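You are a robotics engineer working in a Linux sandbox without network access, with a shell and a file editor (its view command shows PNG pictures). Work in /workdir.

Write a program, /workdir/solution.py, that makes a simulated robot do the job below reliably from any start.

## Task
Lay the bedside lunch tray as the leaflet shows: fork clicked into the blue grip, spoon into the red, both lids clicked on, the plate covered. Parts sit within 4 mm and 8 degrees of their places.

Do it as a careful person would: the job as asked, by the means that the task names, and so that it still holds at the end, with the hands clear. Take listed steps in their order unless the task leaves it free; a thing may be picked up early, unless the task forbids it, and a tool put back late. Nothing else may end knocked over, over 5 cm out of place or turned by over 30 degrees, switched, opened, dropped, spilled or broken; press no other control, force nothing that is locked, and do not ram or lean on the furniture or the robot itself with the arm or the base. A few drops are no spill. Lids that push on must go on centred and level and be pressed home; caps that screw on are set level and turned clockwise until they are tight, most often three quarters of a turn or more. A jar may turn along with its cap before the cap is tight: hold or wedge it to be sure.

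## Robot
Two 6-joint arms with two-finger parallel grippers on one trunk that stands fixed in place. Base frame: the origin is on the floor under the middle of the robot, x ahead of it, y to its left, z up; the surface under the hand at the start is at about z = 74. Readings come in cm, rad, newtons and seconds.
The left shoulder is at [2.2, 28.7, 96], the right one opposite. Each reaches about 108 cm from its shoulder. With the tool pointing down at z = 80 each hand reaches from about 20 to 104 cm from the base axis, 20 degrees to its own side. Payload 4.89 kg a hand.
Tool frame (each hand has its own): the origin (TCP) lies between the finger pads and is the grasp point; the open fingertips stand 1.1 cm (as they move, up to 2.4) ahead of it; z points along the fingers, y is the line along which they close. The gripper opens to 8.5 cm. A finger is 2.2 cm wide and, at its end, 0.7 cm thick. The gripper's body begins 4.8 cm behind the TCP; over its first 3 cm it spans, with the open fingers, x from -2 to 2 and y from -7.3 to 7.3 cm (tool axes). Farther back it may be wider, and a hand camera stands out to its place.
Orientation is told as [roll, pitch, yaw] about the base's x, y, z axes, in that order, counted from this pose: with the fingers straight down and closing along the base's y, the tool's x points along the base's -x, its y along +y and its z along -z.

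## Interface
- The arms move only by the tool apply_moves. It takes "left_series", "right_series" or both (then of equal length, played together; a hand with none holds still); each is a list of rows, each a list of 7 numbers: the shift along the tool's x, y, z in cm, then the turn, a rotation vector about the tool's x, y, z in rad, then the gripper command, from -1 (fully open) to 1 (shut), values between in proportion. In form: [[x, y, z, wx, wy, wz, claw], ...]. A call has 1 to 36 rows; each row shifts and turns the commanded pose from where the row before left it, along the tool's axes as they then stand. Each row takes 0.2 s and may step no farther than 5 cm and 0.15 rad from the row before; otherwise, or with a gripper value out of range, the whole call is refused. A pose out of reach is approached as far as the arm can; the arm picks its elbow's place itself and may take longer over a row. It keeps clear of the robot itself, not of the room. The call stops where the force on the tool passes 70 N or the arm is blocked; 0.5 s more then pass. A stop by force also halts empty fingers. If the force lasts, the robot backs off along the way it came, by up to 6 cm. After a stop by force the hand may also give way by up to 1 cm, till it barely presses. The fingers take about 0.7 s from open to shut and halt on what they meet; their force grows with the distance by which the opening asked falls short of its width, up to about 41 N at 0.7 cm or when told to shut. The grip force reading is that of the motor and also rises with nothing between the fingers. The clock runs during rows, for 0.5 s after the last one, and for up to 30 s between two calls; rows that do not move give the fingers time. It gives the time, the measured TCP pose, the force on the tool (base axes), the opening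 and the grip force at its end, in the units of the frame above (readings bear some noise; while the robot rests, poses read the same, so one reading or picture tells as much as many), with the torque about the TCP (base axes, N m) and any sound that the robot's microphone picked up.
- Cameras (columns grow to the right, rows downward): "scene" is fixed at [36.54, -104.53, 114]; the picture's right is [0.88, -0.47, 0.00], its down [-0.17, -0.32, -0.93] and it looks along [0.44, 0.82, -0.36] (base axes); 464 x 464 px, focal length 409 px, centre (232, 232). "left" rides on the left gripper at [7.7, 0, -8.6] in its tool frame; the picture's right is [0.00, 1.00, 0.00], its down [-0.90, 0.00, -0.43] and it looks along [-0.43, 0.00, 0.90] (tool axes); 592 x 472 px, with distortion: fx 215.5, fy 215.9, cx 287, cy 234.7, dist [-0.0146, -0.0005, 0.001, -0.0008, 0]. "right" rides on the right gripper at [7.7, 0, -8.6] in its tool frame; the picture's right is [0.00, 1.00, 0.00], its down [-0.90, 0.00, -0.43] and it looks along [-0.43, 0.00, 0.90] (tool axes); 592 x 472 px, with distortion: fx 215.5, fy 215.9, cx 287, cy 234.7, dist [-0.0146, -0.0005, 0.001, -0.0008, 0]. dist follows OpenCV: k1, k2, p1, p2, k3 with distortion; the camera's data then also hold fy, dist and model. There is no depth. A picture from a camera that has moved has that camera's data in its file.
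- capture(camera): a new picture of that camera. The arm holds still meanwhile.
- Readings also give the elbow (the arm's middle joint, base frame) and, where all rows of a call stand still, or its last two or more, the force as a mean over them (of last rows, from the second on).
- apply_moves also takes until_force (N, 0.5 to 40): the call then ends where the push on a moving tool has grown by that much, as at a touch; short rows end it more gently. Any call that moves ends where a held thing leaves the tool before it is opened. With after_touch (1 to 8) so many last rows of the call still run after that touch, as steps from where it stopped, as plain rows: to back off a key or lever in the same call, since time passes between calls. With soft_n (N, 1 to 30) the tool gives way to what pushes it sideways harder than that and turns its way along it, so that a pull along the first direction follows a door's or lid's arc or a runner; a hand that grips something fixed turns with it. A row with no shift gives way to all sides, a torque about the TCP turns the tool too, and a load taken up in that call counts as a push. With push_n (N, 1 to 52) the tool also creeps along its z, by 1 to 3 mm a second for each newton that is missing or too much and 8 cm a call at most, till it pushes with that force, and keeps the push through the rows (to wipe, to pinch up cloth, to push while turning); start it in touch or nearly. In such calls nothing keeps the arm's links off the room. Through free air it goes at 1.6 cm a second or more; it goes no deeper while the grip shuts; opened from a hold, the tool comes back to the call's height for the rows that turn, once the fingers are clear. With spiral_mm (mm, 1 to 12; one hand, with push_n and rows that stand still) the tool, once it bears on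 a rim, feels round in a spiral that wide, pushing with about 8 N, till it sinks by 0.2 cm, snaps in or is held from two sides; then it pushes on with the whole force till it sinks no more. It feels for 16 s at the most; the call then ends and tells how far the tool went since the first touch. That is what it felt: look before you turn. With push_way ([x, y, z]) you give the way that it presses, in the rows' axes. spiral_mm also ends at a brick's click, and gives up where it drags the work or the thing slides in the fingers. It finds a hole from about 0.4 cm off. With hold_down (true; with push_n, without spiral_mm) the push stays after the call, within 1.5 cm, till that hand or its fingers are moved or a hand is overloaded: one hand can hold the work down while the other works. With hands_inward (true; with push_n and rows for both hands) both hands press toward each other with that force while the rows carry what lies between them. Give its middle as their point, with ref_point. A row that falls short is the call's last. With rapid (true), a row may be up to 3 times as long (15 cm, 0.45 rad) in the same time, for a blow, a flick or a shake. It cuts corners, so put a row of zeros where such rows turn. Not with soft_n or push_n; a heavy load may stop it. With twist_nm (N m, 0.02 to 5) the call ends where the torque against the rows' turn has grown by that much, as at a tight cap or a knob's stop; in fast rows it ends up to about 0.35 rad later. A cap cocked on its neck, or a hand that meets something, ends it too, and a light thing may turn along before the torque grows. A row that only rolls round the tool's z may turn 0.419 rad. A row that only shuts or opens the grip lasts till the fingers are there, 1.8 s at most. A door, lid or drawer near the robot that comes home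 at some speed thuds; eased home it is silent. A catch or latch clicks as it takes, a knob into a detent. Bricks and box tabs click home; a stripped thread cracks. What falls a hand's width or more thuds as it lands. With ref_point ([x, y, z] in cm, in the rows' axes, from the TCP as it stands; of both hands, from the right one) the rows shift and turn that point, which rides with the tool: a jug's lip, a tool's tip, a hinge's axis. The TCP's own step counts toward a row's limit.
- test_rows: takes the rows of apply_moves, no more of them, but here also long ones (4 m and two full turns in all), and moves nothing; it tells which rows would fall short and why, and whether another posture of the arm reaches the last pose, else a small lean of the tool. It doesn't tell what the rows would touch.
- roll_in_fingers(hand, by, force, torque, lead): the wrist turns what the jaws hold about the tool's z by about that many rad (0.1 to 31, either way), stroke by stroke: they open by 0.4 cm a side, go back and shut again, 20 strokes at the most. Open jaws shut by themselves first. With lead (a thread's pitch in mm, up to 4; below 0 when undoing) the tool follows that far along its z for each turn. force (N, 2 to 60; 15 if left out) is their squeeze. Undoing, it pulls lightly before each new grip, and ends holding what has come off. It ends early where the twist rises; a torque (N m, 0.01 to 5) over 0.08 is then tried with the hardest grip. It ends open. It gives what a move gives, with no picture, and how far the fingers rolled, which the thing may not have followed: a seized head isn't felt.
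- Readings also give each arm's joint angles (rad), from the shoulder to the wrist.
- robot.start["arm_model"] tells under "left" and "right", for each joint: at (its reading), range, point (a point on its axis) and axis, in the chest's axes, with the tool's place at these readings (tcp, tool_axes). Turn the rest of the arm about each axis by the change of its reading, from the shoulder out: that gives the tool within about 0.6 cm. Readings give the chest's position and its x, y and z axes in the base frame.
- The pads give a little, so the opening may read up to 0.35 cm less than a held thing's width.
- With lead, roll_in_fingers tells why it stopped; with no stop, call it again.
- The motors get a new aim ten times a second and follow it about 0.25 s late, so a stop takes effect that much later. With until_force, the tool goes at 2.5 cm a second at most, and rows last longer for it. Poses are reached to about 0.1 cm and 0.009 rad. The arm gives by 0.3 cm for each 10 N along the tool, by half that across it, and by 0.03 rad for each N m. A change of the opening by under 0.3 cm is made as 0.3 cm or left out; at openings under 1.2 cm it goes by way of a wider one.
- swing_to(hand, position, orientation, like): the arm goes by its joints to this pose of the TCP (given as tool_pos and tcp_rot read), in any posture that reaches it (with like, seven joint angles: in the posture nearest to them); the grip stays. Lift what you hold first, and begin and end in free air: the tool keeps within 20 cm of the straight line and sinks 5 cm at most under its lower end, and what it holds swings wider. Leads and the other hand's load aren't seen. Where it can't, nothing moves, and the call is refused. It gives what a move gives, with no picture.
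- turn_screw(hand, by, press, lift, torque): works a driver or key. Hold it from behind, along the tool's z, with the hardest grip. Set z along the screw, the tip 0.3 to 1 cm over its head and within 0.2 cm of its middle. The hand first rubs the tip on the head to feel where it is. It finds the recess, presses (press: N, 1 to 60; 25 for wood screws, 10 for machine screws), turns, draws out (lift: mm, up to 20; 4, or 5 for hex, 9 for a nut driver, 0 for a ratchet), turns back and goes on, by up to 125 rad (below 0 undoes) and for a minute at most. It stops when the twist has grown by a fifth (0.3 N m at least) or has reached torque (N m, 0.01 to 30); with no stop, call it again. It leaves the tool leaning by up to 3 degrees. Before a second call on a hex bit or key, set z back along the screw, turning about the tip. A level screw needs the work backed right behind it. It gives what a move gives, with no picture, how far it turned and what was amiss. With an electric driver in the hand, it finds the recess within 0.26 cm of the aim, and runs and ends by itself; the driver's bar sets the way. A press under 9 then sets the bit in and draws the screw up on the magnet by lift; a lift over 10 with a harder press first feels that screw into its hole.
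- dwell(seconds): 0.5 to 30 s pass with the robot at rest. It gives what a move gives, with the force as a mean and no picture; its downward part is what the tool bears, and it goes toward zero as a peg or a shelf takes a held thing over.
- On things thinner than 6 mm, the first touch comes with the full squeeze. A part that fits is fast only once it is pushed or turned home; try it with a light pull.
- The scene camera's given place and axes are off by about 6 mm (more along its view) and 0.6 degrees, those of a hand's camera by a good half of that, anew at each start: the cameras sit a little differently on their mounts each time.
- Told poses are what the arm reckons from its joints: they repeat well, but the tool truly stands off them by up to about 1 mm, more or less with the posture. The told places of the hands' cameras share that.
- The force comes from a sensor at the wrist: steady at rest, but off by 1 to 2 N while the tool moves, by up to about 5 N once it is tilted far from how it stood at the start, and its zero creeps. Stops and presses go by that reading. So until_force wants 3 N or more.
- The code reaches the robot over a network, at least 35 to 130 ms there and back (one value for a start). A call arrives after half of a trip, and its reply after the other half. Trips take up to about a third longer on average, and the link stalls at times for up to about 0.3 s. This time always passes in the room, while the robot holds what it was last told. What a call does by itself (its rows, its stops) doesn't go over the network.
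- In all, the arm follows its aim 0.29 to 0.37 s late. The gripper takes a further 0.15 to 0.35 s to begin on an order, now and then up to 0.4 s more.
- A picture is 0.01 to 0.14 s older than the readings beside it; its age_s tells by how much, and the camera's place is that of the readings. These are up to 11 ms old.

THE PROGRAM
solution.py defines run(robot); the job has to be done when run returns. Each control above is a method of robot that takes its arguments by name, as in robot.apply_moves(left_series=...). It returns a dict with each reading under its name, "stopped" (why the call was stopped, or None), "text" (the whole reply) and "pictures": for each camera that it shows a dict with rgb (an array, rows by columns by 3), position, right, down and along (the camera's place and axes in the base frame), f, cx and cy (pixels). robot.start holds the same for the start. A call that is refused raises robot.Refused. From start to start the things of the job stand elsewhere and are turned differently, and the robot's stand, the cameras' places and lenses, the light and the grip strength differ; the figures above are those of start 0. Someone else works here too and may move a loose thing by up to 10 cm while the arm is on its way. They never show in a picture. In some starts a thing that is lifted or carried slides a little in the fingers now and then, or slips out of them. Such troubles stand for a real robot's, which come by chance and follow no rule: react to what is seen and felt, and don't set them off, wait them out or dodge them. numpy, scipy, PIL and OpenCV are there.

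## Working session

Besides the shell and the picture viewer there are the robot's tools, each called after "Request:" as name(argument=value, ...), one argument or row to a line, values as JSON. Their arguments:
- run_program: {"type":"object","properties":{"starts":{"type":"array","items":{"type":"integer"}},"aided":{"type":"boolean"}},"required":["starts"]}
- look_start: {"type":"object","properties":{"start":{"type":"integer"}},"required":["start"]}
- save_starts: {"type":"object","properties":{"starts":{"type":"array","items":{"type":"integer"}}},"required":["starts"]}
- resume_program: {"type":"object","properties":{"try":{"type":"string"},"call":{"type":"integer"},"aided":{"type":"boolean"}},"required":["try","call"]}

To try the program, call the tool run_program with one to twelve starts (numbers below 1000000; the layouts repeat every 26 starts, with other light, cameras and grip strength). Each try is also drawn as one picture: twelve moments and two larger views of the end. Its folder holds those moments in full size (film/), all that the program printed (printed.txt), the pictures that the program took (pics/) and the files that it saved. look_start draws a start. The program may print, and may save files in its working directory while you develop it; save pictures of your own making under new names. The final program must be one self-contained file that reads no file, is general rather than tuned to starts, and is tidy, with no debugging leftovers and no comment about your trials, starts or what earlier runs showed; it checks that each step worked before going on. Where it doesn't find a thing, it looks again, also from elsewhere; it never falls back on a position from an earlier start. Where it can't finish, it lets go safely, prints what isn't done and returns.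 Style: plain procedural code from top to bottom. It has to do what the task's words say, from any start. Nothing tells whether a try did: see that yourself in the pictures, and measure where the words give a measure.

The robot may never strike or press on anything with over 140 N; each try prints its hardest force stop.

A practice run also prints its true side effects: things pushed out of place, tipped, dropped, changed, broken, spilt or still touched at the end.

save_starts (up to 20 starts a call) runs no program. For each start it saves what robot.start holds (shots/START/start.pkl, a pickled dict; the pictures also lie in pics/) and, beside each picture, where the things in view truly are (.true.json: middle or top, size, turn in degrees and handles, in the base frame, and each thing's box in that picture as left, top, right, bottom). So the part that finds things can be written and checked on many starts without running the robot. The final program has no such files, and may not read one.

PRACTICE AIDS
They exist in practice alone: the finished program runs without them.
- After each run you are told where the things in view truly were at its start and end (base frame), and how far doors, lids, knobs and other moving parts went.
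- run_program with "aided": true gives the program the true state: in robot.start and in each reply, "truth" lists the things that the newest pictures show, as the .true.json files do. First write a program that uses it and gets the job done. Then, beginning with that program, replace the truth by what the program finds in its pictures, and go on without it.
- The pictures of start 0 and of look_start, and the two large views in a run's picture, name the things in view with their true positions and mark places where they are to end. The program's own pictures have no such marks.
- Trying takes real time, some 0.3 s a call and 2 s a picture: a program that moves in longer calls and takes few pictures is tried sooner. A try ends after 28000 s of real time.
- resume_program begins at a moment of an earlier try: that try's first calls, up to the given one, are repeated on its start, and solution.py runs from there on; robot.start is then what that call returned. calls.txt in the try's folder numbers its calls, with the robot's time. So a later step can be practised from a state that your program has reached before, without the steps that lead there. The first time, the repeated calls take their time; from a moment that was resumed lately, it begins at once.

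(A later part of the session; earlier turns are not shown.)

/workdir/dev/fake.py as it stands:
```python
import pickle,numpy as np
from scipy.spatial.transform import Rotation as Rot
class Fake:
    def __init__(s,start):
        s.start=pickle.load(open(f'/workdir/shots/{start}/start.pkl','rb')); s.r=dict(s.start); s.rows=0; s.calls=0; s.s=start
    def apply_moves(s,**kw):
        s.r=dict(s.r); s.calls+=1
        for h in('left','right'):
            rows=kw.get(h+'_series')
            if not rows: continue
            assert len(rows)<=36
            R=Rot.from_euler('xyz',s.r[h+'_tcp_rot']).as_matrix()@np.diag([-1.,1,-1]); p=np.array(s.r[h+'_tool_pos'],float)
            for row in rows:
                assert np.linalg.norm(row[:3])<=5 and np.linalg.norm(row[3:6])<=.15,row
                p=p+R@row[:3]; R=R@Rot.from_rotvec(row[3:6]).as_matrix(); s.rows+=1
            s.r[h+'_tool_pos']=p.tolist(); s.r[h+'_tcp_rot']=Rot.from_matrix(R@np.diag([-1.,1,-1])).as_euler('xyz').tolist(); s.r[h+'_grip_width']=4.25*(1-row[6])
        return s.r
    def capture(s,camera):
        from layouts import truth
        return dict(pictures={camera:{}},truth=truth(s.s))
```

Request:
run_program(
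  starts=[1050,1051,1052,1053,1054,1055,1067,1068],
)

```text
start 1050: the program ran to its end; ended at 1087 s after 566 calls; force stops 0; side effects: none; picture: runs/043_start1050/film.png
truly, at the start (base frame, cm): bedside tray middle [77.6, -9.7, 75.5], turned -87.0 degrees; lipped plate middle [72.9, 21.5, 75.6], turned -91.0 degrees; pea soup bowl middle [105.0, -37.2, 76.3], turned 127.0 degrees; two-handled holder middle [82.5, -43.9, 76.5], turned -78.0 degrees; peach dessert pot middle [82.0, -55.7, 76.2], turned -155.0 degrees; tablet cup middle [96.8, -16.4, 75.5], turned 88.0 degrees; plate cover middle [93.1, 31.1, 76.8], turned -4.0 degrees; feeding beaker middle [91.5, -58.8, 78.6], turned -87.0 degrees; diet card middle [97.7, 2.7, 77.3], turned -98.0 degrees; weighted grip middle [71.6, 44.7, 79.0], turned -85.0 degrees; weighted grip middle [65.6, 34.3, 79.0], turned -58.0 degrees; short fork middle [67.3, -50.9, 75.8], turned 6.0 degrees; short spoon middle [72.2, -50.1, 75.5], turned 6.0 degrees; soup bowl lid middle [93.5, -49.8, 75.5], turned -90.0 degrees; spout lid middle [67.6, -36.0, 75.7], turned -148.0 degrees; cutlery rest middle [69.7, -49.9, 74.7], turned -84.0 degrees
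truly, at the end (base frame, cm): bedside tray middle [77.6, -9.7, 75.5], turned -87.0 degrees; lipped plate middle [73.1, 0.4, 76.3], turned -86.0 degrees; pea soup bowl middle [70.6, -24.8, 77.1], turned 131.0 degrees; two-handled holder middle [86.2, -21.7, 77.2], turned -87.0 degrees; peach dessert pot middle [87.5, -10.3, 76.9], turned -151.0 degrees; tablet cup middle [87.0, -3.0, 76.2], turned 52.0 degrees; plate cover middle [73.2, 0.4, 79.9], turned -2.0 degrees; feeding beaker middle [86.3, -21.7, 79.7], turned -83.0 degrees; diet card middle [86.7, 5.3, 77.2], turned -87.0 degrees; weighted grip middle [69.6, -12.0, 76.6], turned -87.0 degrees; weighted grip middle [69.9, -16.8, 76.6], turned 93.0 degrees; short fork middle [76.5, -11.6, 76.7], turned 93.0 degrees; short spoon middle [76.5, -16.4, 76.5], turned 93.0 degrees; soup bowl lid middle [70.6, -24.8, 80.2], turned -87.0 degrees; spout lid middle [86.3, -21.7, 85.0], turned -85.0 degrees; cutlery rest middle [69.7, -49.9, 74.7], turned -84.0 degrees
184 s: the red grip fell from the fingers
551 s: the cup is not where it was
the tray is laid

start 1051: the program ran to its end; ended at 1132 s after 573 calls; force stops 0; side effects: none; picture: runs/043_start1051/film.png
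truly, at the start (base frame, cm): bedside tray middle [75.7, 0.4, 75.5], turned -90.0 degrees; lipped plate middle [65.5, 34.6, 75.6], turned 106.0 degrees; pea soup bowl middle [86.8, -33.0, 76.3], turned -89.0 degrees; two-handled holder middle [77.1, -30.3, 76.5], turned -97.0 degrees; peach dessert pot middle [97.4, -22.3, 76.2], turned 21.0 degrees; tablet cup middle [97.7, -5.9, 75.5], turned 68.0 degrees; plate cover middle [93.1, 37.8, 76.8], turned 59.0 degrees; feeding beaker middle [76.9, -43.6, 78.6], turned -51.0 degrees; diet card middle [95.4, 8.7, 77.3], turned -76.0 degrees; weighted grip middle [70.9, 49.0, 79.0], turned 38.0 degrees; weighted grip middle [67.1, 54.6, 79.0], turned -165.0 degrees; short fork middle [62.6, -41.0, 75.8], turned -23.0 degrees; short spoon middle [67.3, -42.7, 75.5], turned -23.0 degrees; soup bowl lid middle [102.0, -43.5, 75.5], turned -6.0 degrees; spout lid middle [63.5, -27.6, 75.7], turned 176.0 degrees; cutlery rest middle [65.2, -41.3, 74.7], turned -113.0 degrees
truly, at the end (base frame, cm): bedside tray middle [75.7, 0.4, 75.5], turned -90.0 degrees; lipped plate middle [71.7, 11.0, 76.3], turned -92.0 degrees; pea soup bowl middle [67.8, -14.2, 77.1], turned -87.0 degrees; two-handled holder middle [83.7, -12.1, 77.2], turned -90.0 degrees; peach dessert pot middle [85.6, -0.8, 76.9], turned 20.0 degrees; tablet cup middle [85.5, 6.7, 76.2], turned 109.0 degrees; plate cover middle [71.8, 10.9, 79.9], turned 56.0 degrees; feeding beaker middle [83.8, -12.1, 79.7], turned -50.0 degrees; diet card middle [85.7, 14.9, 77.2], turned -89.0 degrees; weighted grip middle [67.7, -1.5, 76.6], turned -90.0 degrees; weighted grip middle [67.7, -6.3, 76.6], turned -90.0 degrees; short fork middle [74.6, -1.5, 76.7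], turned 90.0 degrees; short spoon middle [74.3, -6.3, 76.5], turned 90.0 degrees; soup bowl lid middle [67.8, -14.2, 80.2], turned -6.0 degrees; spout lid middle [83.8, -12.1, 85.0], turned -90.0 degrees; cutlery rest middle [65.2, -41.2, 74.7], turned -113.0 degrees
955 s: the spout lid fell from the fingers
the tray is laid

start 1052: the program ran to its end; ended at 852 s after 477 calls; force stops 0; side effects: none; picture: runs/043_start1052/film.png
truly, at the start (base frame, cm): bedside tray middle [61.3, -6.6, 75.5], turned -92.0 degrees; lipped plate middle [56.0, 28.0, 75.6], turned -84.0 degrees; pea soup bowl middle [89.1, -30.8, 76.3], turned 91.0 degrees; two-handled holder middle [74.8, -34.9, 76.5], turned 92.0 degrees; peach dessert pot middle [83.3, -5.1, 76.2], turned 49.0 degrees; tablet cup middle [88.2, -42.3, 75.5], turned -13.0 degrees; plate cover middle [78.9, 25.4, 76.8], turned -96.0 degrees; feeding beaker middle [54.8, -33.5, 78.6], turned -116.0 degrees; diet card middle [83.8, 8.8, 77.3], turned -113.0 degrees; weighted grip middle [61.4, 41.3, 79.0], turned -47.0 degrees; weighted grip middle [59.9, 50.7, 79.0], turned -132.0 degrees; short fork middle [60.5, -49.0, 75.8], turned 0.0 degrees; short spoon middle [65.5, -48.7, 75.5], turned 0.0 degrees; soup bowl lid middle [75.3, -50.6, 75.5], turned -20.0 degrees; spout lid middle [64.3, -36.0, 75.7], turned 53.0 degrees; cutlery rest middle [63.0, -48.3, 74.7], turned -90.0 degrees
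truly, at the end (base frame, cm): bedside tray middle [61.3, -6.6, 75.5], turned -92.0 degrees; lipped plate middle [57.7, 4.1, 76.3], turned -93.0 degrees; pea soup bowl middle [52.9, -20.9, 77.1], turned 87.0 degrees; two-handled holder middle [68.8, -19.4, 77.2], turned 88.0 degrees; peach dessert pot middle [71.1, -8.1, 76.9], turned 47.0 degrees; tablet cup middle [71.3, -0.8, 76.2], turned -14.0 degrees; plate cover middle [57.6, 4.0, 79.9], turned -97.0 degrees; feeding beaker middle [68.9, -19.4, 79.7], turned -118.0 degrees; diet card middle [71.8, 7.5, 77.2], turned -92.0 degrees; weighted grip middle [53.1, -8.0, 76.6], turned -92.0 degrees; weighted grip middle [53.0, -13.0, 76.6], turned -91.0 degrees; short fork middle [60.0, -8.3, 76.7], turned 88.0 degrees; short spoon middle [59.6, -13.2, 76.5], turned 88.0 degrees; soup bowl lid middle [52.9, -20.9, 80.2], turned -23.0 degrees; spout lid middle [68.9, -19.4, 85.0], turned -94.0 degrees; cutlery rest middle [63.0, -48.3, 74.7], turned -90.0 degrees
the tray is laid

start 1053: the program ran to its end; ended at 981 s after 526 calls; force stops 0; side effects: none; picture: runs/043_start1053/film.png
truly, at the start (base frame, cm): bedside tray middle [68.5, -9.4, 75.5], turned -93.0 degrees; lipped plate middle [61.9, 23.4, 75.6], turned -78.0 degrees; pea soup bowl middle [82.5, -39.3, 76.3], turned -84.0 degrees; two-handled holder middle [88.3, -54.2, 76.5], turned 12.0 degrees; peach dessert pot middle [89.5, -9.5, 76.2], turned 69.0 degrees; tablet cup middle [92.7, -21.7, 75.5], turned -174.0 degrees; plate cover middle [89.2, 27.7, 76.8], turned -61.0 degrees; feeding beaker middle [71.5, -53.3, 78.6], turned -156.0 degrees; diet card middle [92.9, 6.7, 77.3], turned -70.0 degrees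; weighted grip middle [79.7, 43.6, 79.0], turned -40.0 degrees; weighted grip middle [69.0, 43.5, 79.0], turned 133.0 degrees; short fork middle [55.5, -51.5, 75.8], turned -12.0 degrees; short spoon middle [60.5, -52.3, 75.5], turned -12.0 degrees; soup bowl lid middle [97.4, -41.2, 75.5], turned -123.0 degrees; spout lid middle [57.5, -37.1, 75.7], turned -106.0 degrees; cutlery rest middle [58.1, -51.3, 74.7], turned -102.0 degrees
truly, at the end (base frame, cm): bedside tray middle [68.5, -9.4, 75.5], turned -93.0 degrees; lipped plate middle [65.1, 1.3, 76.3], turned -91.0 degrees; pea soup bowl middle [59.9, -23.6, 77.1], turned -86.0 degrees; two-handled holder middle [75.7, -22.1, 77.2], turned 86.0 degrees; peach dessert pot middle [78.3, -11.0, 76.9], turned 66.0 degrees; tablet cup middle [78.6, -3.7, 76.2], turned -127.0 degrees; plate cover middle [65.1, 1.4, 79.9], turned -65.0 degrees; feeding beaker middle [75.8, -22.1, 79.7], turned -159.0 degrees; diet card middle [79.2, 4.6, 77.2], turned -92.0 degrees; weighted grip middle [60.3, -10.7, 76.6], turned 87.0 degrees; weighted grip middle [60.1, -15.6, 76.6], turned 87.0 degrees; short fork middle [67.2, -11.0, 76.7], turned 87.0 degrees; short spoon middle [66.7, -16.0, 76.5], turned 87.0 degrees; soup bowl lid middle [59.9, -23.6, 80.2], turned -125.0 degrees; spout lid middle [75.8, -22.1, 85.0], turned -86.0 degrees; cutlery rest middle [58.1, -51.3, 74.7], turned -102.0 degrees
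293 s: the spoon fell from the fingers
not done: spout lid

start 1054: the program ran to its end; ended at 2044 s after 973 calls; force stops 0; side effects: none; picture: runs/043_start1054/film.png
truly, at the start (base frame, cm): bedside tray middle [62.7, 4.7, 75.5], turned 95.0 degrees; lipped plate middle [56.4, 38.9, 75.6], turned 170.0 degrees; pea soup bowl middle [68.2, -23.5, 76.3], turned -17.0 degrees; two-handled holder middle [85.9, -20.0, 76.5], turned -95.0 degrees; peach dessert pot middle [85.1, 1.0, 76.2], turned -164.0 degrees; tablet cup middle [87.4, -9.2, 75.5], turned -83.0 degrees; plate cover middle [86.2, 44.1, 76.8], turned 144.0 degrees; feeding beaker middle [67.4, -47.0, 78.6], turned -89.0 degrees; diet card middle [85.1, 12.7, 77.3], turned -82.0 degrees; weighted grip middle [56.5, 53.2, 79.0], turned -7.0 degrees; weighted grip middle [50.2, 52.0, 79.0], turned -67.0 degrees; short fork middle [50.7, -37.1, 75.8], turned -17.0 degrees; short spoon middle [55.5, -38.3, 75.5], turned -17.0 degrees; soup bowl lid middle [81.0, -37.1, 75.5], turned -162.0 degrees; spout lid middle [57.6, -21.7, 75.7], turned -94.0 degrees; cutlery rest middle [53.3, -37.1, 74.7], turned -107.0 degrees
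truly, at the end (base frame, cm): bedside tray middle [62.7, 4.7, 75.5], turned 95.0 degrees; lipped plate middle [67.8, -5.4, 76.3], turned 96.0 degrees; pea soup bowl middle [69.4, 20.0, 77.1], turned -11.0 degrees; two-handled holder middle [53.7, 16.5, 77.2], turned -84.0 degrees; peach dessert pot middle [52.9, 5.0, 76.9], turned -159.0 degrees; tablet cup middle [53.6, -2.4, 76.2], turned -68.0 degrees; plate cover middle [67.8, -5.4, 79.9], turned 138.0 degrees; feeding beaker middle [53.8, 16.4, 79.7], turned -94.0 degrees; diet card middle [54.2, -10.7, 77.2], turned -85.0 degrees; weighted grip middle [70.6, 7.2, 76.6], turned 96.0 degrees; weighted grip middle [70.1, 12.0, 76.6], turned -85.0 degrees; short fork middle [63.7, 6.5, 76.7], turned -84.0 degrees; short spoon middle [63.6, 11.4, 76.5], turned -85.0 degrees; soup bowl lid middle [69.4, 20.0, 80.2], turned -166.0 degrees; spout lid middle [53.8, 16.4, 85.0], turned 93.0 degrees; cutlery rest middle [53.3, -37.1, 74.7], turned -107.0 degrees
324 s: no room to hold the tray
457 s: no room to hold the tray
587 s: no room to hold the tray
719 s: no room to hold the tray
855 s: no room to hold the tray
989 s: no room to hold the tray
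1126 s: no room to hold the tray
the tray is laid

start 1055: the program ran to its end; ended at 1157 s after 592 calls; force stops 0; side effects: none; picture: runs/043_start1055/film.png
truly, at the start (base frame, cm): bedside tray middle [80.6, -15.7, 75.5], turned -89.0 degrees; lipped plate middle [73.2, 17.0, 75.6], turned -101.0 degrees; pea soup bowl middle [103.6, -43.6, 76.3], turned 160.0 degrees; two-handled holder middle [82.8, -44.5, 76.5], turned -90.0 degrees; peach dessert pot middle [90.6, -42.9, 76.2], turned -79.0 degrees; tablet cup middle [101.5, -26.5, 75.5], turned -19.0 degrees; plate cover middle [93.7, 17.2, 76.8], turned -88.0 degrees; feeding beaker middle [78.7, -59.0, 78.6], turned 128.0 degrees; diet card middle [100.9, -6.1, 77.3], turned -53.0 degrees; weighted grip middle [72.3, 32.2, 79.0], turned 173.0 degrees; weighted grip middle [78.8, 33.8, 79.0], turned -2.0 degrees; short fork middle [66.4, -47.3, 75.8], turned -5.0 degrees; short spoon middle [71.4, -47.5, 75.5], turned -5.0 degrees; soup bowl lid middle [103.6, -57.1, 75.5], turned -154.0 degrees; spout lid middle [90.8, -64.8, 75.7], turned 32.0 degrees; cutlery rest middle [68.9, -46.8, 74.7], turned -95.0 degrees
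truly, at the end (base frame, cm): bedside tray middle [80.6, -15.7, 75.5], turned -89.0 degrees; lipped plate middle [76.4, -5.2, 76.3], turned -89.0 degrees; pea soup bowl middle [72.9, -30.5, 77.1], turned 161.0 degrees; two-handled holder middle [88.8, -27.9, 77.2], turned -89.0 degrees; peach dessert pot middle [90.5, -16.6, 76.9], turned -78.0 degrees; tablet cup middle [90.3, -9.2, 76.2], turned 33.0 degrees; plate cover middle [76.6, -5.2, 79.9], turned -87.0 degrees; feeding beaker middle [88.8, -27.8, 79.7], turned 128.0 degrees; diet card middle [90.3, -1.0, 77.2], turned -88.0 degrees; weighted grip middle [72.6, -17.7, 76.6], turned -89.0 degrees; weighted grip middle [72.7, -22.4, 76.6], turned -89.0 degrees; short fork middle [79.5, -17.6, 76.8], turned 91.0 degrees; short spoon middle [79.3, -22.2, 76.5], turned 91.0 degrees; soup bowl lid middle [72.9, -30.5, 80.2], turned -153.0 degrees; spout lid middle [88.8, -27.8, 85.0], turned -92.0 degrees; cutlery rest middle [69.0, -46.8, 74.7], turned -95.0 degrees
125 s: the blue grip fell from the fingers
667 s: the card is not quite in its place
the tray is laid

start 1067: the program ran to its end; ended at 893 s after 473 calls; force stops 0; side effects: none; picture: runs/043_start1067/film.png
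truly, at the start (base frame, cm): bedside tray middle [66.4, 1.2, 75.5], turned -91.0 degrees; lipped plate middle [67.9, 33.8, 75.6], turned -92.0 degrees; pea soup bowl middle [88.3, -27.3, 76.3], turned -69.0 degrees; two-handled holder middle [70.5, -28.1, 76.5], turned 171.0 degrees; peach dessert pot middle [90.8, -6.2, 76.2], turned -179.0 degrees; tablet cup middle [90.8, -16.9, 75.5], turned -172.0 degrees; plate cover middle [97.9, 36.4, 76.8], turned -56.0 degrees; feeding beaker middle [58.7, -27.3, 78.6], turned 57.0 degrees; diet card middle [89.0, 4.3, 77.3], turned -102.0 degrees; weighted grip middle [61.0, 53.3, 79.0], turned -12.0 degrees; weighted grip middle [55.7, 54.3, 79.0], turned 73.0 degrees; short fork middle [57.2, -40.9, 75.8], turned -20.0 degrees; short spoon middle [62.0, -42.3, 75.5], turned -20.0 degrees; soup bowl lid middle [73.1, -48.7, 75.5], turned 92.0 degrees; spout lid middle [70.7, -39.2, 75.7], turned 95.0 degrees; cutlery rest middle [59.8, -41.0, 74.7], turned -110.0 degrees
truly, at the end (base frame, cm): bedside tray middle [66.4, 1.2, 75.5], turned -91.0 degrees; lipped plate middle [62.7, 11.8, 76.3], turned -92.0 degrees; pea soup bowl middle [58.3, -13.3, 77.1], turned -68.0 degrees; two-handled holder middle [74.0, -11.4, 77.2], turned 89.0 degrees; peach dessert pot middle [76.3, -0.2, 76.9], turned -179.0 degrees; tablet cup middle [76.4, 7.3, 76.2], turned -142.0 degrees; plate cover middle [62.8, 11.8, 79.9], turned -58.0 degrees; feeding beaker middle [74.0, -11.3, 79.7], turned 58.0 degrees; diet card middle [76.7, 15.6, 77.2], turned -91.0 degrees; weighted grip middle [58.3, -0.5, 76.6], turned -91.0 degrees; weighted grip middle [58.2, -5.3, 76.6], turned 89.0 degrees; short fork middle [65.2, -0.6, 76.8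], turned 89.0 degrees; short spoon middle [64.8, -5.4, 76.5], turned 89.0 degrees; soup bowl lid middle [58.3, -13.3, 80.2], turned 91.0 degrees; spout lid middle [74.0, -11.3, 85.0], turned -89.0 degrees; cutlery rest middle [59.8, -41.0, 74.7], turned -110.0 degrees
the tray is laid

start 1068: the program ran to its end; ended at 1067 s after 542 calls; force stops 0; side effects: none; picture: runs/043_start1068/film.png
truly, at the start (base frame, cm): bedside tray middle [74.7, 3.5, 75.5], turned 91.0 degrees; lipped plate middle [63.9, 39.2, 75.6], turned -127.0 degrees; pea soup bowl middle [96.8, -11.1, 76.3], turned 84.0 degrees; two-handled holder middle [76.5, -25.0, 76.5], turned -86.0 degrees; peach dessert pot middle [76.9, -37.7, 76.2], turned 40.0 degrees; tablet cup middle [93.8, 2.4, 75.5], turned 91.0 degrees; plate cover middle [92.2, 40.4, 76.8], turned 140.0 degrees; feeding beaker middle [86.4, -22.1, 78.6], turned -84.0 degrees; diet card middle [96.0, 12.5, 77.3], turned -111.0 degrees; weighted grip middle [63.1, 58.2, 79.0], turned -19.0 degrees; weighted grip middle [82.7, 58.0, 79.0], turned -85.0 degrees; short fork middle [63.3, -38.2, 75.8], turned 0.0 degrees; short spoon middle [68.3, -37.9, 75.5], turned 0.0 degrees; soup bowl lid middle [90.9, -32.1, 75.5], turned 177.0 degrees; spout lid middle [65.5, -23.4, 75.7], turned -82.0 degrees; cutlery rest middle [65.8, -37.4, 74.7], turned -90.0 degrees
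truly, at the end (base frame, cm): bedside tray middle [74.7, 3.5, 75.5], turned 91.0 degrees; lipped plate middle [78.9, -7.0, 76.3], turned 91.0 degrees; pea soup bowl middle [82.6, 18.2, 77.1], turned 86.0 degrees; two-handled holder middle [66.7, 15.8, 77.2], turned -91.0 degrees; peach dessert pot middle [64.9, 4.5, 76.9], turned 19.0 degrees; tablet cup middle [65.1, -2.7, 76.2], turned 128.0 degrees; plate cover middle [79.0, -6.9, 79.9], turned 141.0 degrees; feeding beaker middle [66.8, 15.7, 79.7], turned -85.0 degrees; diet card middle [64.9, -11.0, 77.2], turned -89.0 degrees; weighted grip middle [82.8, 5.5, 76.6], turned -90.0 degrees; weighted grip middle [82.7, 10.3, 76.6], turned -89.0 degrees; short fork middle [75.9, 5.4, 76.7], turned -89.0 degrees; short spoon middle [76.1, 10.2, 76.5], turned -89.0 degrees; soup bowl lid middle [82.6, 18.2, 80.2], turned 177.0 degrees; spout lid middle [66.8, 15.7, 85.0], turned 89.0 degrees; cutlery rest middle [65.8, -37.5, 74.7], turned -90.0 degrees
291 s: the spoon fell from the fingers
the tray is laid
```

```bash
cd /workdir; cat > dev/ends_043.txt <<'E'
1050: 77.6 -9.7 75.5 -87;73.1 0.4 76.3 -86;70.6 -24.8 77.1 131;86.2 -21.7 77.2 -87;87.5 -10.3 76.9 -151;87.0 -3.0 76.2 52;73.2 0.4 79.9 -2;86.3 -21.7 79.7 -83;86.7 5.3 77.2 -87;69.6 -12.0 76.6 -87;69.9 -16.8 76.6 93;76.5 -11.6 76.7 93;76.5 -16.4 76.5 93;70.6 -24.8 80.2 -87;86.3 -21.7 85.0 -85
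1051: 75.7 0.4 75.5 -90;71.7 11.0 76.3 -92;67.8 -14.2 77.1 -87;83.7 -12.1 77.2 -90;85.6 -0.8 76.9 20;85.5 6.7 76.2 109;71.8 10.9 79.9 56;83.8 -12.1 79.7 -50;85.7 14.9 77.2 -89;67.7 -1.5 76.6 -90;67.7 -6.3 76.6 -90;74.6 -1.5 76.7 90;74.3 -6.3 76.5 90;67.8 -14.2 80.2 -6;83.8 -12.1 85.0 -90
1052: 61.3 -6.6 75.5 -92;57.7 4.1 76.3 -93;52.9 -20.9 77.1 87;68.8 -19.4 77.2 88;71.1 -8.1 76.9 47;71.3 -0.8 76.2 -14;57.6 4.0 79.9 -97;68.9 -19.4 79.7 -118;71.8 7.5 77.2 -92;53.1 -8.0 76.6 -92;53.0 -13.0 76.6 -91;60.0 -8.3 76.7 88;59.6 -13.2 76.5 88;52.9 -20.9 80.2 -23;68.9 -19.4 85.0 -94
1053: 68.5 -9.4 75.5 -93;65.1 1.3 76.3 -91;59.9 -23.6 77.1 -86;75.7 -22.1 77.2 86;78.3 -11.0 76.9 66;78.6 -3.7 76.2 -127;65.1 1.4 79.9 -65;75.8 -22.1 79.7 -159;79.2 4.6 77.2 -92;60.3 -10.7 76.6 87;60.1 -15.6 76.6 87;67.2 -11.0 76.7 87;66.7 -16.0 76.5 87;59.9 -23.6 80.2 -125;75.8 -22.1 85.0 -86
1054: 62.7 4.7 75.5 95;67.8 -5.4 76.3 96;69.4 20.0 77.1 -11;53.7 16.5 77.2 -84;52.9 5.0 76.9 -159;53.6 -2.4 76.2 -68;67.8 -5.4 79.9 138;53.8 16.4 79.7 -94;54.2 -10.7 77.2 -85;70.6 7.2 76.6 96;70.1 12.0 76.6 -85;63.7 6.5 76.7 -84;63.6 11.4 76.5 -85;69.4 20.0 80.2 -166;53.8 16.4 85.0 93
1055: 80.6 -15.7 75.5 -89;76.4 -5.2 76.3 -89;72.9 -30.5 77.1 161;88.8 -27.9 77.2 -89;90.5 -16.6 76.9 -78;90.3 -9.2 76.2 33;76.6 -5.2 79.9 -87;88.8 -27.8 79.7 128;90.3 -1.0 77.2 -88;72.6 -17.7 76.6 -89;72.7 -22.4 76.6 -89;79.5 -17.6 76.8 91;79.3 -22.2 76.5 91;72.9 -30.5 80.2 -153;88.8 -27.8 85.0 -92
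1067: 66.4 1.2 75.5 -91;62.7 11.8 76.3 -92;58.3 -13.3 77.1 -68;74.0 -11.4 77.2 89;76.3 -0.2 76.9 -179;76.4 7.3 76.2 -142;62.8 11.8 79.9 -58;74.0 -11.3 79.7 58;76.7 15.6 77.2 -91;58.3 -0.5 76.6 -91;58.2 -5.3 76.6 89;65.2 -0.6 76.8 89;64.8 -5.4 76.5 89;58.3 -13.3 80.2 91;74.0 -11.3 85.0 -89
1068: 74.7 3.5 75.5 91;78.9 -7.0 76.3 91;82.6 18.2 77.1 86;66.7 15.8 77.2 -91;64.9 4.5 76.9 19;65.1 -2.7 76.2 128;79.0 -6.9 79.9 141;66.8 15.7 79.7 -85;64.9 -11.0 77.2 -89;82.8 5.5 76.6 -90;82.7 10.3 76.6 -89;75.9 5.4 76.7 -89;76.1 10.2 76.5 -89;82.6 18.2 80.2 177;66.8 15.7 85.0 89
E
python3 dev/ends.py dev/ends_043.txt; sed -n 272,322p src/e_task.py; sed -n 500,736p src/e_task.py
```

```text
1050 OK  worst mm: beaker 2.7 | deg: spoutlid 2.0 | height mm: fork 0.5
1051 OK  worst mm: beaker 3.0 | deg: plate 2.0 | height mm: fork 0.5
1052 OK  worst mm: beaker 2.4 | deg: spoutlid 2.0 | height mm: fork 0.5
1053 OK  worst mm: beaker 2.5 | deg: spoutlid 7.0 | height mm: fork 0.5
1054 OK  worst mm: card 2.2 | deg: spoutlid 2.0 | height mm: fork 0.5
1055 OK  worst mm: beaker 3.2 | deg: spoutlid 3.0 | height mm: fork 0.5
1067 OK  worst mm: cover 2.2 | deg: spoutlid 2.0 | height mm: fork 0.5
1068 OK  worst mm: beaker 2.0 | deg: holder 2.0 | height mm: fork 0.5
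            WORLD[name] = frame if grade > FOUND else WORLD[name]
        elif name == "tray" or name in LAID:
            inspect()
        else:
            search(name)
    if names:
        park_both()
    return bool(names)


def goal_of(name):
    """Where a part belongs: on what carries it, but turned as the tray is. The loose cover splits the difference."""
    base, local, _ = STEPS[name]
    if base == "tray":
        return WORLD[base] @ local
    error = inv(WORLD[base]) @ goal_of(base)
    return WORLD[base] @ pose(*error[:2, 3] / 2 * (name == "cover"), yaw=heading(error)) @ local


def misplaced(name):
    """How far a part is from sitting in its place; over 1 is more than the play of its seat explains."""
    error = inv(goal_of(name)) @ WORLD[name]
    shift = middle(name, WORLD[name]) - middle(name, goal_of(name))
    if name in CRADLES:
        shift -= np.clip(shift @ WORLD[name][:3, 2], -0.3, 0.6) * WORLD[name][:3, 2]
    period = GRASPS[name]["period"]
    turn = abs((heading(error) + period / 2) % period - period / 2) if period > 10 else 0
    return max(norm(shift[:2]) / 0.45, shift[2] / 0.25, -shift[2] / 0.6, turn / 6, angle(error[:3, 2], (0, 0, 1)) / 6)


def inspect():
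    """Measure the tray again, and strike from the list what no longer sits in its place and can be laid anew."""
    views = look_round(WORLD["tray"][:3, 3], 27)
    tray, grade = fit("tray", views, WORLD["tray"], (0.5, 0.5, 0, 0, 0, 0.03), windows=WIDE)
    if grade < SURE:
        note("tray", find_tray(overview()))
        views = look_round(WORLD["tray"][:3, 3], 27)
        tray, grade = fit("tray", views, WORLD["tray"], (1, 1, 0, 0, 0, 0.05), windows=WIDE)
    note("tray", tray)
    for name in [name for name in LAID if name not in ("plate", "bowl", "beaker") or not on_top(name)]:
        frame, grade = fit(name, views, WORLD[name], resting(name, WORLD[name]))
        tipped, tipped_grade = fit(name, views, WORLD[name], loosely(name))
        if tipped_grade > 1.15 * grade and not on_top(name):
            frame, grade = tipped, tipped_grade
        if grade > FOUND:
            WORLD[name] = frame
        fast = {name, on_top(name), on_top(on_top(name))} & set(LAID) & {*CUTLERY, *LIDS}
        if not fast and (misplaced(name) > 1 or grade < FOUND and not on_top(name)):
            LAID[:] = [part for part in LAID if part not in (name, on_top(name))]


    move(hand, backed_off(tool(hand)))


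def make_way(name):
    """If no single grasp takes a part to its place, set it aside, or else a loose neighbour that hems it in."""
    if plan(name, WORLD[name], goal_of(name)) or set_aside(name):
        return
    loose = [part for part in STEPS if part in WORLD and part not in LAID]
    points = {part: place(WORLD[part], np.concatenate(SOLIDS[part])[::3]) for part in loose}
    gaps = sorted((norm(points[part][:, None] - points[name], axis=2).min(), part) for part in loose if part != name)
    if any(gap < 7 and set_aside(part, [name]) for gap, part in gaps):
        return make_way(name)
    if name in CUTLERY or WORLD[name][2, 2] < 0.7:
        drag(name)
    raise RuntimeError("the %s is hemmed in" % name)


def hold_tray(hand, clear_of):
    """Press the tray onto the table with closed fingertips, out of the other hand's way."""
    maps = relief(hand, extra=clear_of)
    spots = np.array([(u, v, FLOOR + 1.0) for u in range(-16, 17, 2) for v in range(-9, 6, 2)])
    ways = [pose(yaw=yaw * SIDE[hand], pitch=-lean) @ DOWN @ pose(z=-tip_ahead(0))
            for yaw in (-90, -60, -30) for lean in (20, 30, 40)]
    tools = np.array([pose(*tip) @ way for tip in place(WORLD["tray"], spots) for way in ways])
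    costs = approach_strain(hand, pose(z=-0.5) @ tools, 0.0, maps)
    costs += 0.1 * norm(tools[:, :2, 3] - tool(OTHER[hand])[:2, 3], axis=1)
    if not np.isfinite(costs.min()):
        raise RuntimeError("no room to hold the tray")
    end = tools[costs.argmin()]
    touch_down(hand, end, 1.4)
    send(hand, np.zeros((5, 6)), push_n=30, push_way=[float(k) for k in -end[2, :3]], hold_down=True)


def push_till_click(hand, way, most, length):
    """Push in small steps along a direction; tell whether it clicked within that force and length."""
    rest, clicks = np.array(STATE["reading"][hand + "_wrist_force"]), STATE["clicks"]
    row = np.r_[0.12 * way @ tool(hand)[:3, :3], 0, 0, 0]
    for _ in range(int(length / 0.12)):
        send(hand, [row])
        force = (rest - STATE["reading"][hand + "_wrist_force"]) @ way
        if STATE["clicks"] > clicks or force > most:
            break
    send(hand, [-row * force / 6])
    return STATE["clicks"] > clicks


def thread(hand, name):
    """Bring the held cutlery's handle into the mouth of its grip and slide it in till it meets the catch."""
    grip, _, depth = STEPS[name]

    def aim(x, y, z):
        return goal_of(name) @ pose(x, y, z) @ inv(HELD[hand][1])

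    travel(hand, aim(0, depth + 1.5, 1.0))
    hold_tray(OTHER[hand], arm_pieces(hand, aim(0, 0, 0)))
    for x, z in NUDGES[:14]:
        recheck(grip, recheck_load(hand))
        settle(hand, aim(x, depth + 0.6, 1.5 * z))
        move(hand, aim(x, 0.5, 1.5 * z), 0.3, until_force=4)
        if distance(tool(hand), aim(0, 0, 0)) < depth - 1.6:
            return
        move(hand, aim(x, depth + 1.2, 1.5 * z), 0.5)
    raise RuntimeError("the %s does not go into its grip" % name)


def insert(name):
    """Click a piece of cutlery into its grip while the other hand holds the tray."""
    x, y, z = (inv(goal_of(name)) @ WORLD[name])[:3, 3]
    started = np.hypot(x, z) < 0.7 and -1 < y < 3.5 and angle(WORLD[name][:3, 1], goal_of(name)[:3, 1]) < 12
    if not started:
        make_way(name)
    hand, _ = take(name, lambda: WORLD[name] if started else goal_of(name))
    if started:
        hold_tray(OTHER[hand], arm_pieces(hand, tool(hand)))
    else:
        lift(hand)
        thread(hand, name)
    clicked = push_till_click(hand, -goal_of(name)[:3, 1], 28, 6.0)
    let_go(hand)
    move(OTHER[hand], pose(z=2.0) @ backed_off(tool(OTHER[hand])))
    view = photograph(hand)
    recheck(STEPS[name][0], view)
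    if not clicked:
        raise RuntimeError("the %s did not click into its grip" % name)
    WORLD[name] = goal_of(name)


def rolled(name, views):
    """Measure by how many degrees a piece of cutlery is rolled about the axis of its grip."""
    axis, frame = pose(*middle(name)), goal_of(name)
    for turns, spread in ((range(0, 360, 15), (0.1, 0.2, 0, 0, 0.15, 0.02)),
                          (range(-24, 25, 6), (0.15, 0.2, 0.1, 0.01, 0.15, 0.02))):
        ways = [frame @ axis @ pose(pitch=turn) @ inv(axis) for turn in turns]
        frame, grade = best(fit(name, views, way, spread) for way in ways)
    if grade < FOUND:
        raise RuntimeError("the %s is not seen in its grip" % name)
    WORLD[name] = frame
    return np.degrees(untwist(inv(goal_of(name)) @ frame)[4])


def roll_grip(name, turn):
    """Roll a grip in its cradle, stroke by stroke, and the cutlery with it."""
    strokes = int(abs(turn) / 37) + 1
    axis, width = goal_of(name) @ pose(0, -6.4, 0.12), 3.4
    choices = []
    for hand in SIDE:
        maps = relief(hand, skip=[*CUTLERY, *CRADLES])
        for yaw, lean in [(yaw, lean) for yaw in (90, -90) for lean in (0, -15, 15, -30, 30)]:
            tools = np.array([axis @ pose(pitch=share * turn / strokes) @ pose(yaw=yaw, pitch=lean) @ DOWN
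                              @ pose(z=0.6 - tip_ahead(width)) for share in (-0.5, 0, 0.5)])
            choices.append((approach_strain(hand, tools, width, maps).sum() + abs(lean) / 15, hand, tools))
    cost, hand, tools = min(choices, key=lambda choice: choice[0])
    if not np.isfinite(cost):
        raise RuntimeError("no hand can turn the %s" % name)
    park(OTHER[hand])
    jaws(hand, width)
    travel(hand, backed_off(tools[1]))
    settle(hand, pose(z=2.5) @ tools[1])
    move(hand, tools[1], 0.5, until_force=4)
    for _ in range(strokes):
        settle(hand, tools[0])
        jaws(hand, 0.0)
        follow(hand, [tool(hand), *pose(z=0.4) @ tools], 0.5)
        move(hand, pose(z=-0.2) @ tools[2], 0.2, until_force=3)
        jaws(hand, width)
    move(hand, tools[1])
    move(hand, backed_off(tools[1]))
    park(hand)


def level_cutlery():
    """See that fork and spoon lie level and the right way up, and make them if they do not."""
    names = [name for name in CUTLERY if name in LAID]
    for _ in range(10):
        views = look_round(np.mean([goal_of(name)[:3, 3] for name in names], 0), 20)
        rolls = {name: rolled(name, views) for name in names}
        name = max(rolls, key=lambda part: abs(rolls[part]))
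        if abs(rolls[name]) < 4:
            return
        park_both()
        roll_grip(name, -rolls[name])
    raise RuntimeError("the cutlery does not lie level")


def press_lid(name):
    """Press a lid home with a fingertip on either side of its knob or spout."""
    height, drop = LIDS[name]
    width = 3.4
    turns = (0, 180) if name == "spout lid" else range(0, 360, 15)
    tools = np.array([WORLD[name] @ pose(z=height + 0.4, yaw=90 + yaw) for yaw in turns])
    tools = tools @ DOWN @ pose(z=-tip_ahead(width))
    for hand in sorted(SIDE, key=lambda side: distance(tool(side), WORLD[name])):
        costs = approach_strain(hand, tools, width, relief(hand, skip=[name]))
        if np.isfinite(costs.min()):
            break
        park(hand)
    else:
        raise RuntimeError("the %s cannot be reached" % name)
    end = tools[costs.argmin()]
    park(OTHER[hand])
    jaws(hand, width)
    travel(hand, pose(z=4.0) @ end)
    settle(hand, end)
    clicked = push_till_click(hand, np.array([0, 0, -1.0]), 52, 3.6)
    move(hand, backed_off(end), 1.0)
    if not clicked:
        raise RuntimeError("the %s did not click on" % name)
    WORLD[name] = WORLD[name] @ pose(z=-drop)


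def lay(name, again):
    """Do one step of the leaflet; on a later attempt, first see where things have got to."""
    for hand in list(HELD):
        put_back(hand)
    if name in WORLD and on_top(name) and not set_aside(on_top(name)):
        raise RuntimeError("the %s cannot be taken off" % on_top(name))
    if again or name not in WORLD:
        search(name)
    if again and name in CUTLERY:
        note(STEPS[name][0], right_way_round(STEPS[name][0], [], WORLD[STEPS[name][0]]))
    if again:
        inspect()
    if STEPS[name][0] not in LAID + ["tray"]:
        raise RuntimeError("the %s has left its place" % STEPS[name][0])
    park_both()
    if name in CUTLERY:
        return insert(name)
    if misplaced(name) > 1 or name in LIDS and again > 2:
        make_way(name)
        carry(name, lambda: goal_of(name), STEPS[name][2])
        if misplaced(name) > 0.8:
            raise RuntimeError("the %s is not quite in its place" % name)
    if name in LIDS:
        press_lid(name)


def attempt(step, *arguments):
    """Run a step and tell whether it worked."""
    try:
        step(*arguments)
    except (RuntimeError, ValueError, LookupError) as problem:
        print("%.0f s: %s" % (STATE["reading"]["t"], problem))
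        return False
    return True


def lay_all(tries):
    """Work through the steps that are still to do, each as soon as what it rests on is laid."""
    while True:
        due = [name for name, (base, _, _) in STEPS.items()
               if name not in LAID and base in LAID + ["tray"] and tries[name] < 8]
        if not due:
            return
        tries[due[0]] += 1
        if attempt(lay, due[0], tries[due[0]] - 1):
            LAID.append(due[0])
            if due[0] in ("spoon", "beaker"):
                attempt(inspect)
            if due[0] == "spoon" and not attempt(level_cutlery):
                attempt(level_cutlery)


def run(robot):
    begin(robot)
    if attempt(survey) or attempt(survey):
        tries = dict.fromkeys(STEPS, 0)
        for _ in range(3):
            lay_all(tries)
            for hand in list(HELD):
                attempt(put_back, hand)
            laid = len(LAID)
            if attempt(inspect) and len(LAID) == laid:
                break
    for hand in SIDE:
        attempt(park, hand)
    left_over = [name for name in STEPS if name not in LAID or misplaced(name) > 1]
    print("not done: " + ", ".join(left_over) if left_over else "the tray is laid")
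```

```bash
cd /workdir/dev; cat plain.py; cat t_dry.py; cat wrap.py; ls ../runs/043_start1054 ../runs/043_start1054/film; sed -n 1,5p ../runs/043_start1054/calls.txt
```

```text
"""views of a try that ran without logging"""
exec(open('lib.py').read())
import json
def pics(d): return sorted((f for f in glob.glob('../runs/'+d+'/pics/*.png') if not f.split('/')[-1].startswith('000_')),key=lambda f:int(f.split('/')[-1].split('_')[0]))
def shots(d):
    t=[float(l.split()[1]) for l in open('../runs/'+d+'/calls.txt') if 'capture' in l]; P=pics(d); return list(zip(t,P[len(P)-len(t):]))
def plain_view(f):
    j=json.load(open(f[:-4]+'.json')); j['rgb']=cv2.imread(f)[...,::-1].copy(); h=f[:-4].split('_')[-1]
    C=pose(*j['position']); C[:3,:3]=np.c_[j['right'],j['down'],j['along']]; T=C@inv(CAMERA); r={}
    for s in SIDE:
        F=T if s==h else pose(46,50*SIDE[s],103)@DOWN
        r.update({s+'_tool_pos':F[:3,3],s+'_tcp_rot':Rotation.from_matrix((F@inv(DOWN))[:3,:3]).as_euler('xyz'),s+'_grip_width':8.5})
    STATE['robot'].p=j; STATE['reading']=r; return photograph(h)
def sheet(d,a,b,cols=4,w=320):
    I=[]
    for t,f in shots(d):
        if a<=t<=b: im=cv2.resize(cv2.imread(f)[:400],(w,w*400//592),interpolation=cv2.INTER_AREA); cv2.putText(im,'%.0f %s'%(t,f[:-4].split('_')[-1][0]),(3,14),0,.5,(0,255,255),1); I.append(im)
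    I+=[I[0]*0]*(-len(I)%cols); cv2.imwrite('../tmp/a.png',np.vstack([np.hstack(I[k:k+cols]) for k in range(0,len(I),cols)]))
"""dry run with perfect sight: planning only"""
exec(open('lib.py').read())
import fake
from layouts import truth
note_=[]; cur={}
def survey():
    s=STATE['robot'].s; park('left'); park('right')
    fs=glob.glob(f'/workdir/runs/019_start{s}/snap_001_survey.pkl')
    W=tw.layout(fs[0].rsplit('/',1)[0])[0] if fs else tw.world_of(truth(s))
    if 'leaflet' not in W: W['leaflet']=pose(W['tray'][0,3]+31,W['tray'][1,3],74,-90)
    WORLD.update(W); cur['miss']=[n for n in STEPS if n not in W]
photograph=lambda h:None; recheck=lambda n,v:0; recheck_load=lambda h:None; gone=lambda n,v:False; watch=lambda v,t:False; inspect=lambda:None
def search(n):
    if n not in WORLD: raise RuntimeError('unseen')
push_till_click=lambda *a:True; fit=lambda n,v,f,*a,**k:(f,1)
def level_cutlery():
    for n,a in (('fork',180),('spoon',-10)):
        for h in SIDE: park(h)
        roll_grip(n,a)
_jaws=jaws; _move=move; _follow=follow; _take=take
def take(name,goal):
    cur['name']=name; return _take(name,goal)
def jaws(h,w):
    n=cur.get('name'); fr=sys._getframe(1)
    if fr.f_code.co_name=='take' and w==GRASPS[n]['squeeze']: w=GRASPS[n]['width']
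    _jaws(h,w)
def move(h,end,step=2.,**o):
    fn=sys._getframe(1).f_code.co_name
    if fn=='put' and o: end=pose(z=.7)@end
    r=_move(h,end,step,**o)
    return 'touch' if fn=='touch_down' and o else r
def follow(h,path,step=3.5,**o):
    if len(path)>2 and h in HELD:
        n,it=HELD[h]; z=place(path@it,np.concatenate(SOLIDS[n]))[...,2].min(1)-74; d=norm(np.diff(path[:,:3,3],axis=0),axis=1)
        note_.append('%s%s %s%.0f/%.1f/%.0f'%(n[:2],n.split()[-1][0]*(' ' in n),h[0],d.sum(),(z[1:]@d)/d.sum(),z.max()))
    return _follow(h,path,step,**o)
fake.Fake.Refused=KeyError
if __name__=='__main__':
  for s in map(int,sys.argv[1:]):
    f=fake.Fake(s); f.r.update(left_grip_force=9,right_grip_force=9); f.start=f.r; note_.clear(); t=time.time(); msgs=[]; print0=print
    globals()['print']=lambda *a,**k:msgs.append(a[0].split(': ')[-1])
    run(f); del globals()['print']
    print(s,' '.join(note_),cur['miss'],set(msgs)-{'the tray is laid','unseen'},f.calls,f.rows,round(time.time()-t),flush=True)


# ---- development logging
import pickle as _pk, time as _tm, traceback as _tb, inspect as _ins, warnings as _wn, random as _rd
_wn.simplefilter('ignore')
np.set_printoptions(suppress=True, precision=2, linewidth=200)
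_L = open('log.txt', 'w'); _S = []; _depth = [0]; _T = {}; _done = set(); _msgs = []
_INJECT = globals().get('_INJECT', {})
def _log(*a): _L.write(' '.join(map(str, ('%6.1f' % STATE.get('reading', {}).get('t', 0), '  ' * _depth[0]) + a)) + '\n'); _L.flush()
_print = print
def print(*a): _log('PRINT', *a); _msgs.append(a[0])
_TN = {'tray': 'bedside tray', 'plate': 'lipped plate', 'cover': 'plate cover', 'bowl': 'pea soup bowl', 'bowl lid': 'soup bowl lid', 'holder': 'two-handled holder', 'pot': 'peach dessert pot', 'cup': 'tablet cup', 'beaker': 'feeding beaker', 'card': 'diet card', 'spout lid': 'spout lid', 'fork': 'short fork', 'spoon': 'short spoon', 'blue grip': 'weighted grip', 'red grip': 'weighted grip'}
def _cmp(n):
    T = [t for t in (STATE['robot'].last or {}).get('truth') or [] if t['name'] == _TN.get(n)]
    if not T or n not in WORLD: return ''
    P = np.concatenate(SOLIDS[n]); c = place(WORLD[n], (P.min(0) + P.max(0))[None] / 2)[0]
    t = min(T, key=lambda t: norm(c - t['centre']))
    return 'ERR %s %s tilt %.0f/%s yaw %.0f/%s' % (n, c - t['centre'], angle(WORLD[n][:3, 1 if n in CUTLERY else 2], (0, 0, 1)), t['tilt'], heading(WORLD[n]), t['yaw'])
def _fmt(x):
    if isinstance(x, np.ndarray) and x.shape == (4, 4):
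        return '<%.2f %.2f %.2f|%.0f %.0f %.0f>' % (*x[:3, 3], *Rotation.from_matrix(x[:3, :3]).as_euler('ZYX', degrees=True))
    if isinstance(x, (tuple, list)): return '(' + ', '.join(_fmt(y) for y in x[:4]) + (' ..' if len(x) > 4 else '') + ')'
    if isinstance(x, dict): return 'v%s' % x.get('id')
    if isinstance(x, (float, np.floating)): return '%.2f' % x
    return 'f' if callable(x) else str(x)[:60]
def _wrap(n, head):
    f = globals()[n]
    def g(*a, **k):
        if head: _log('>', n, _fmt(a))
        _depth[0] += 1; t0 = _tm.process_time()
        try: r = f(*a, **k)
        except Exception as e:
            _depth[0] -= 1; _log('!', n, repr(e)); raise
        _depth[0] -= 1
        if n == 'fit' and _ins.currentframe().f_back.f_code.co_name == 'find' or n == 'gone' and not r: return r
        e = _cmp(a[0]) if n in ('recheck', 'search') else _cmp(HELD[a[0]][0]) if n == 'recheck_load' else _cmp('tray') if n in ('inspect', 'survey') else ''
        if not head or r is not None or e: _log('=', n, _fmt(a[:1]) if not head else '', '->', _fmt(r), e, '%.0fs' % (_tm.process_time() - t0) if _tm.process_time() - t0 > 5 else '')
        return r
    globals()[n] = g
class _Robot:
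    def __init__(s, r): s.r = r; s.start = r.start; s.n = 0; s.last = None; s.Refused = r.Refused
    def capture(s, camera):
        s.n += 1; r = s.r.capture(camera=camera); s.last = r
        return r
    def apply_moves(s, **k):
        s.n += 1; h = 'left' if 'left_series' in k else 'right'; rows = k[h + '_series']
        if h in HELD and len(rows) > 6 and _INJECT.get(HELD[h][0], 0) > 0 and 'travel' in [f.function for f in _ins.stack(0)] and 'set_aside' not in [f.function for f in _ins.stack(0)]:
            n = HELD[h][0]; _INJECT[n] -= 1
            if _rd.random() < _INJECT[n] + 1:
                i = _rd.randrange(0, len(rows) - 4); rows = [list(x) for x in rows[:i + 4]]; k[h + '_series'] = rows
                for x in rows[i:]: x[6] = max(-1, 1 - (GRASPS[n]['width'] + 2.0) / 4.25)
                _log('INJECT', n, i)
        r = s.r.apply_moves(**k); extra = ' '.join('%s=%s' % (a[:5], b) for a, b in k.items() if 'series' not in a and 'way' not in a)
        _log('.%d' % s.n, h[0], len(rows), extra, np.array(r[h + '_tool_pos']), 'F', np.array(r[h + '_wrist_force']), 'w', r[h + '_grip_width'], 'g', r[h + '_grip_force'], r.get('heard') or '', (r['stopped'] or '').split(': ', 1)[-1][:45], '' if r['stopped'] or 'short' not in r['text'] and 'meet' not in r['text'] else r['text'][:300].replace('\n', ' '))
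        return r
_photo = photograph
def photograph(hand):
    v = _photo(hand); R = STATE['robot']; v['id'] = R.n; fr = _ins.stack(0)
    tag = '/'.join('%s:%s' % (f.function, f.frame.f_locals.get('name', '')) for f in fr[1:] if f.function not in ('g', 'run') and f.frame.f_globals is globals())
    _S.append(dict(id=R.n, hand=hand, tag=tag, line=fr[1].lineno, pic={k: x for k, x in R.last['pictures'][hand].items() if k != 'rgb'}, truth=R.last.get('truth'),
                   reading={k: x for k, x in STATE['reading'].items() if k not in ('pictures', 'arm_model', 'truth', 'text')}, world=dict(WORLD), held=dict(HELD), laid=list(LAID), mount=dict(STATE['mount']),
                   claw=dict(STATE['claw']), gains=dict(STATE['gains']), origin=STATE.get('origin')))
    _log('photo', R.n, hand, tag.split('/')[0])
    return v
for _n in ('lay', 'take', 'put', 'thread', 'hold_tray', 'press_lid', 'search', 'survey', 'push_till_click', 'put_back', 'inspect', 'set_aside', 'level_cutlery', 'roll_grip', 'make_way', 'drag'):
    if _n in globals(): _wrap(_n, True)
for _n in ('plan', 'fit', 'find', 'recheck', 'recheck_load', 'gone', 'right_way_round', 'misplaced', 'rolled'): _wrap(_n, False)
_run = run
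def run(robot):
    try: _run(_Robot(robot))
    except Exception as e:
        _log(_tb.format_exc()); _print('CRASH', repr(e))
    finally:
        _pk.dump(_S, open('snaps.pkl', 'wb')); _print(len(_msgs) - 1, 'problems;', *_msgs[-1:], 'cpu %.0f' % _tm.process_time())
../runs/043_start1054:
calls.txt
film
film.png
pics
printed.txt
solution.py

../runs/043_start1054/film:
00_0s.png
01_86s.png
02_132s.png
03_223s.png
04_313s.png
05_495s.png
06_689s.png
07_1014s.png
08_1187s.png
09_1463s.png
10_1715s.png
11_2044s.png
1 2.9 s apply_moves
2 5.1 s apply_moves
3 5.2 s capture
4 7.3 s apply_moves
5 7.4 s capture
```

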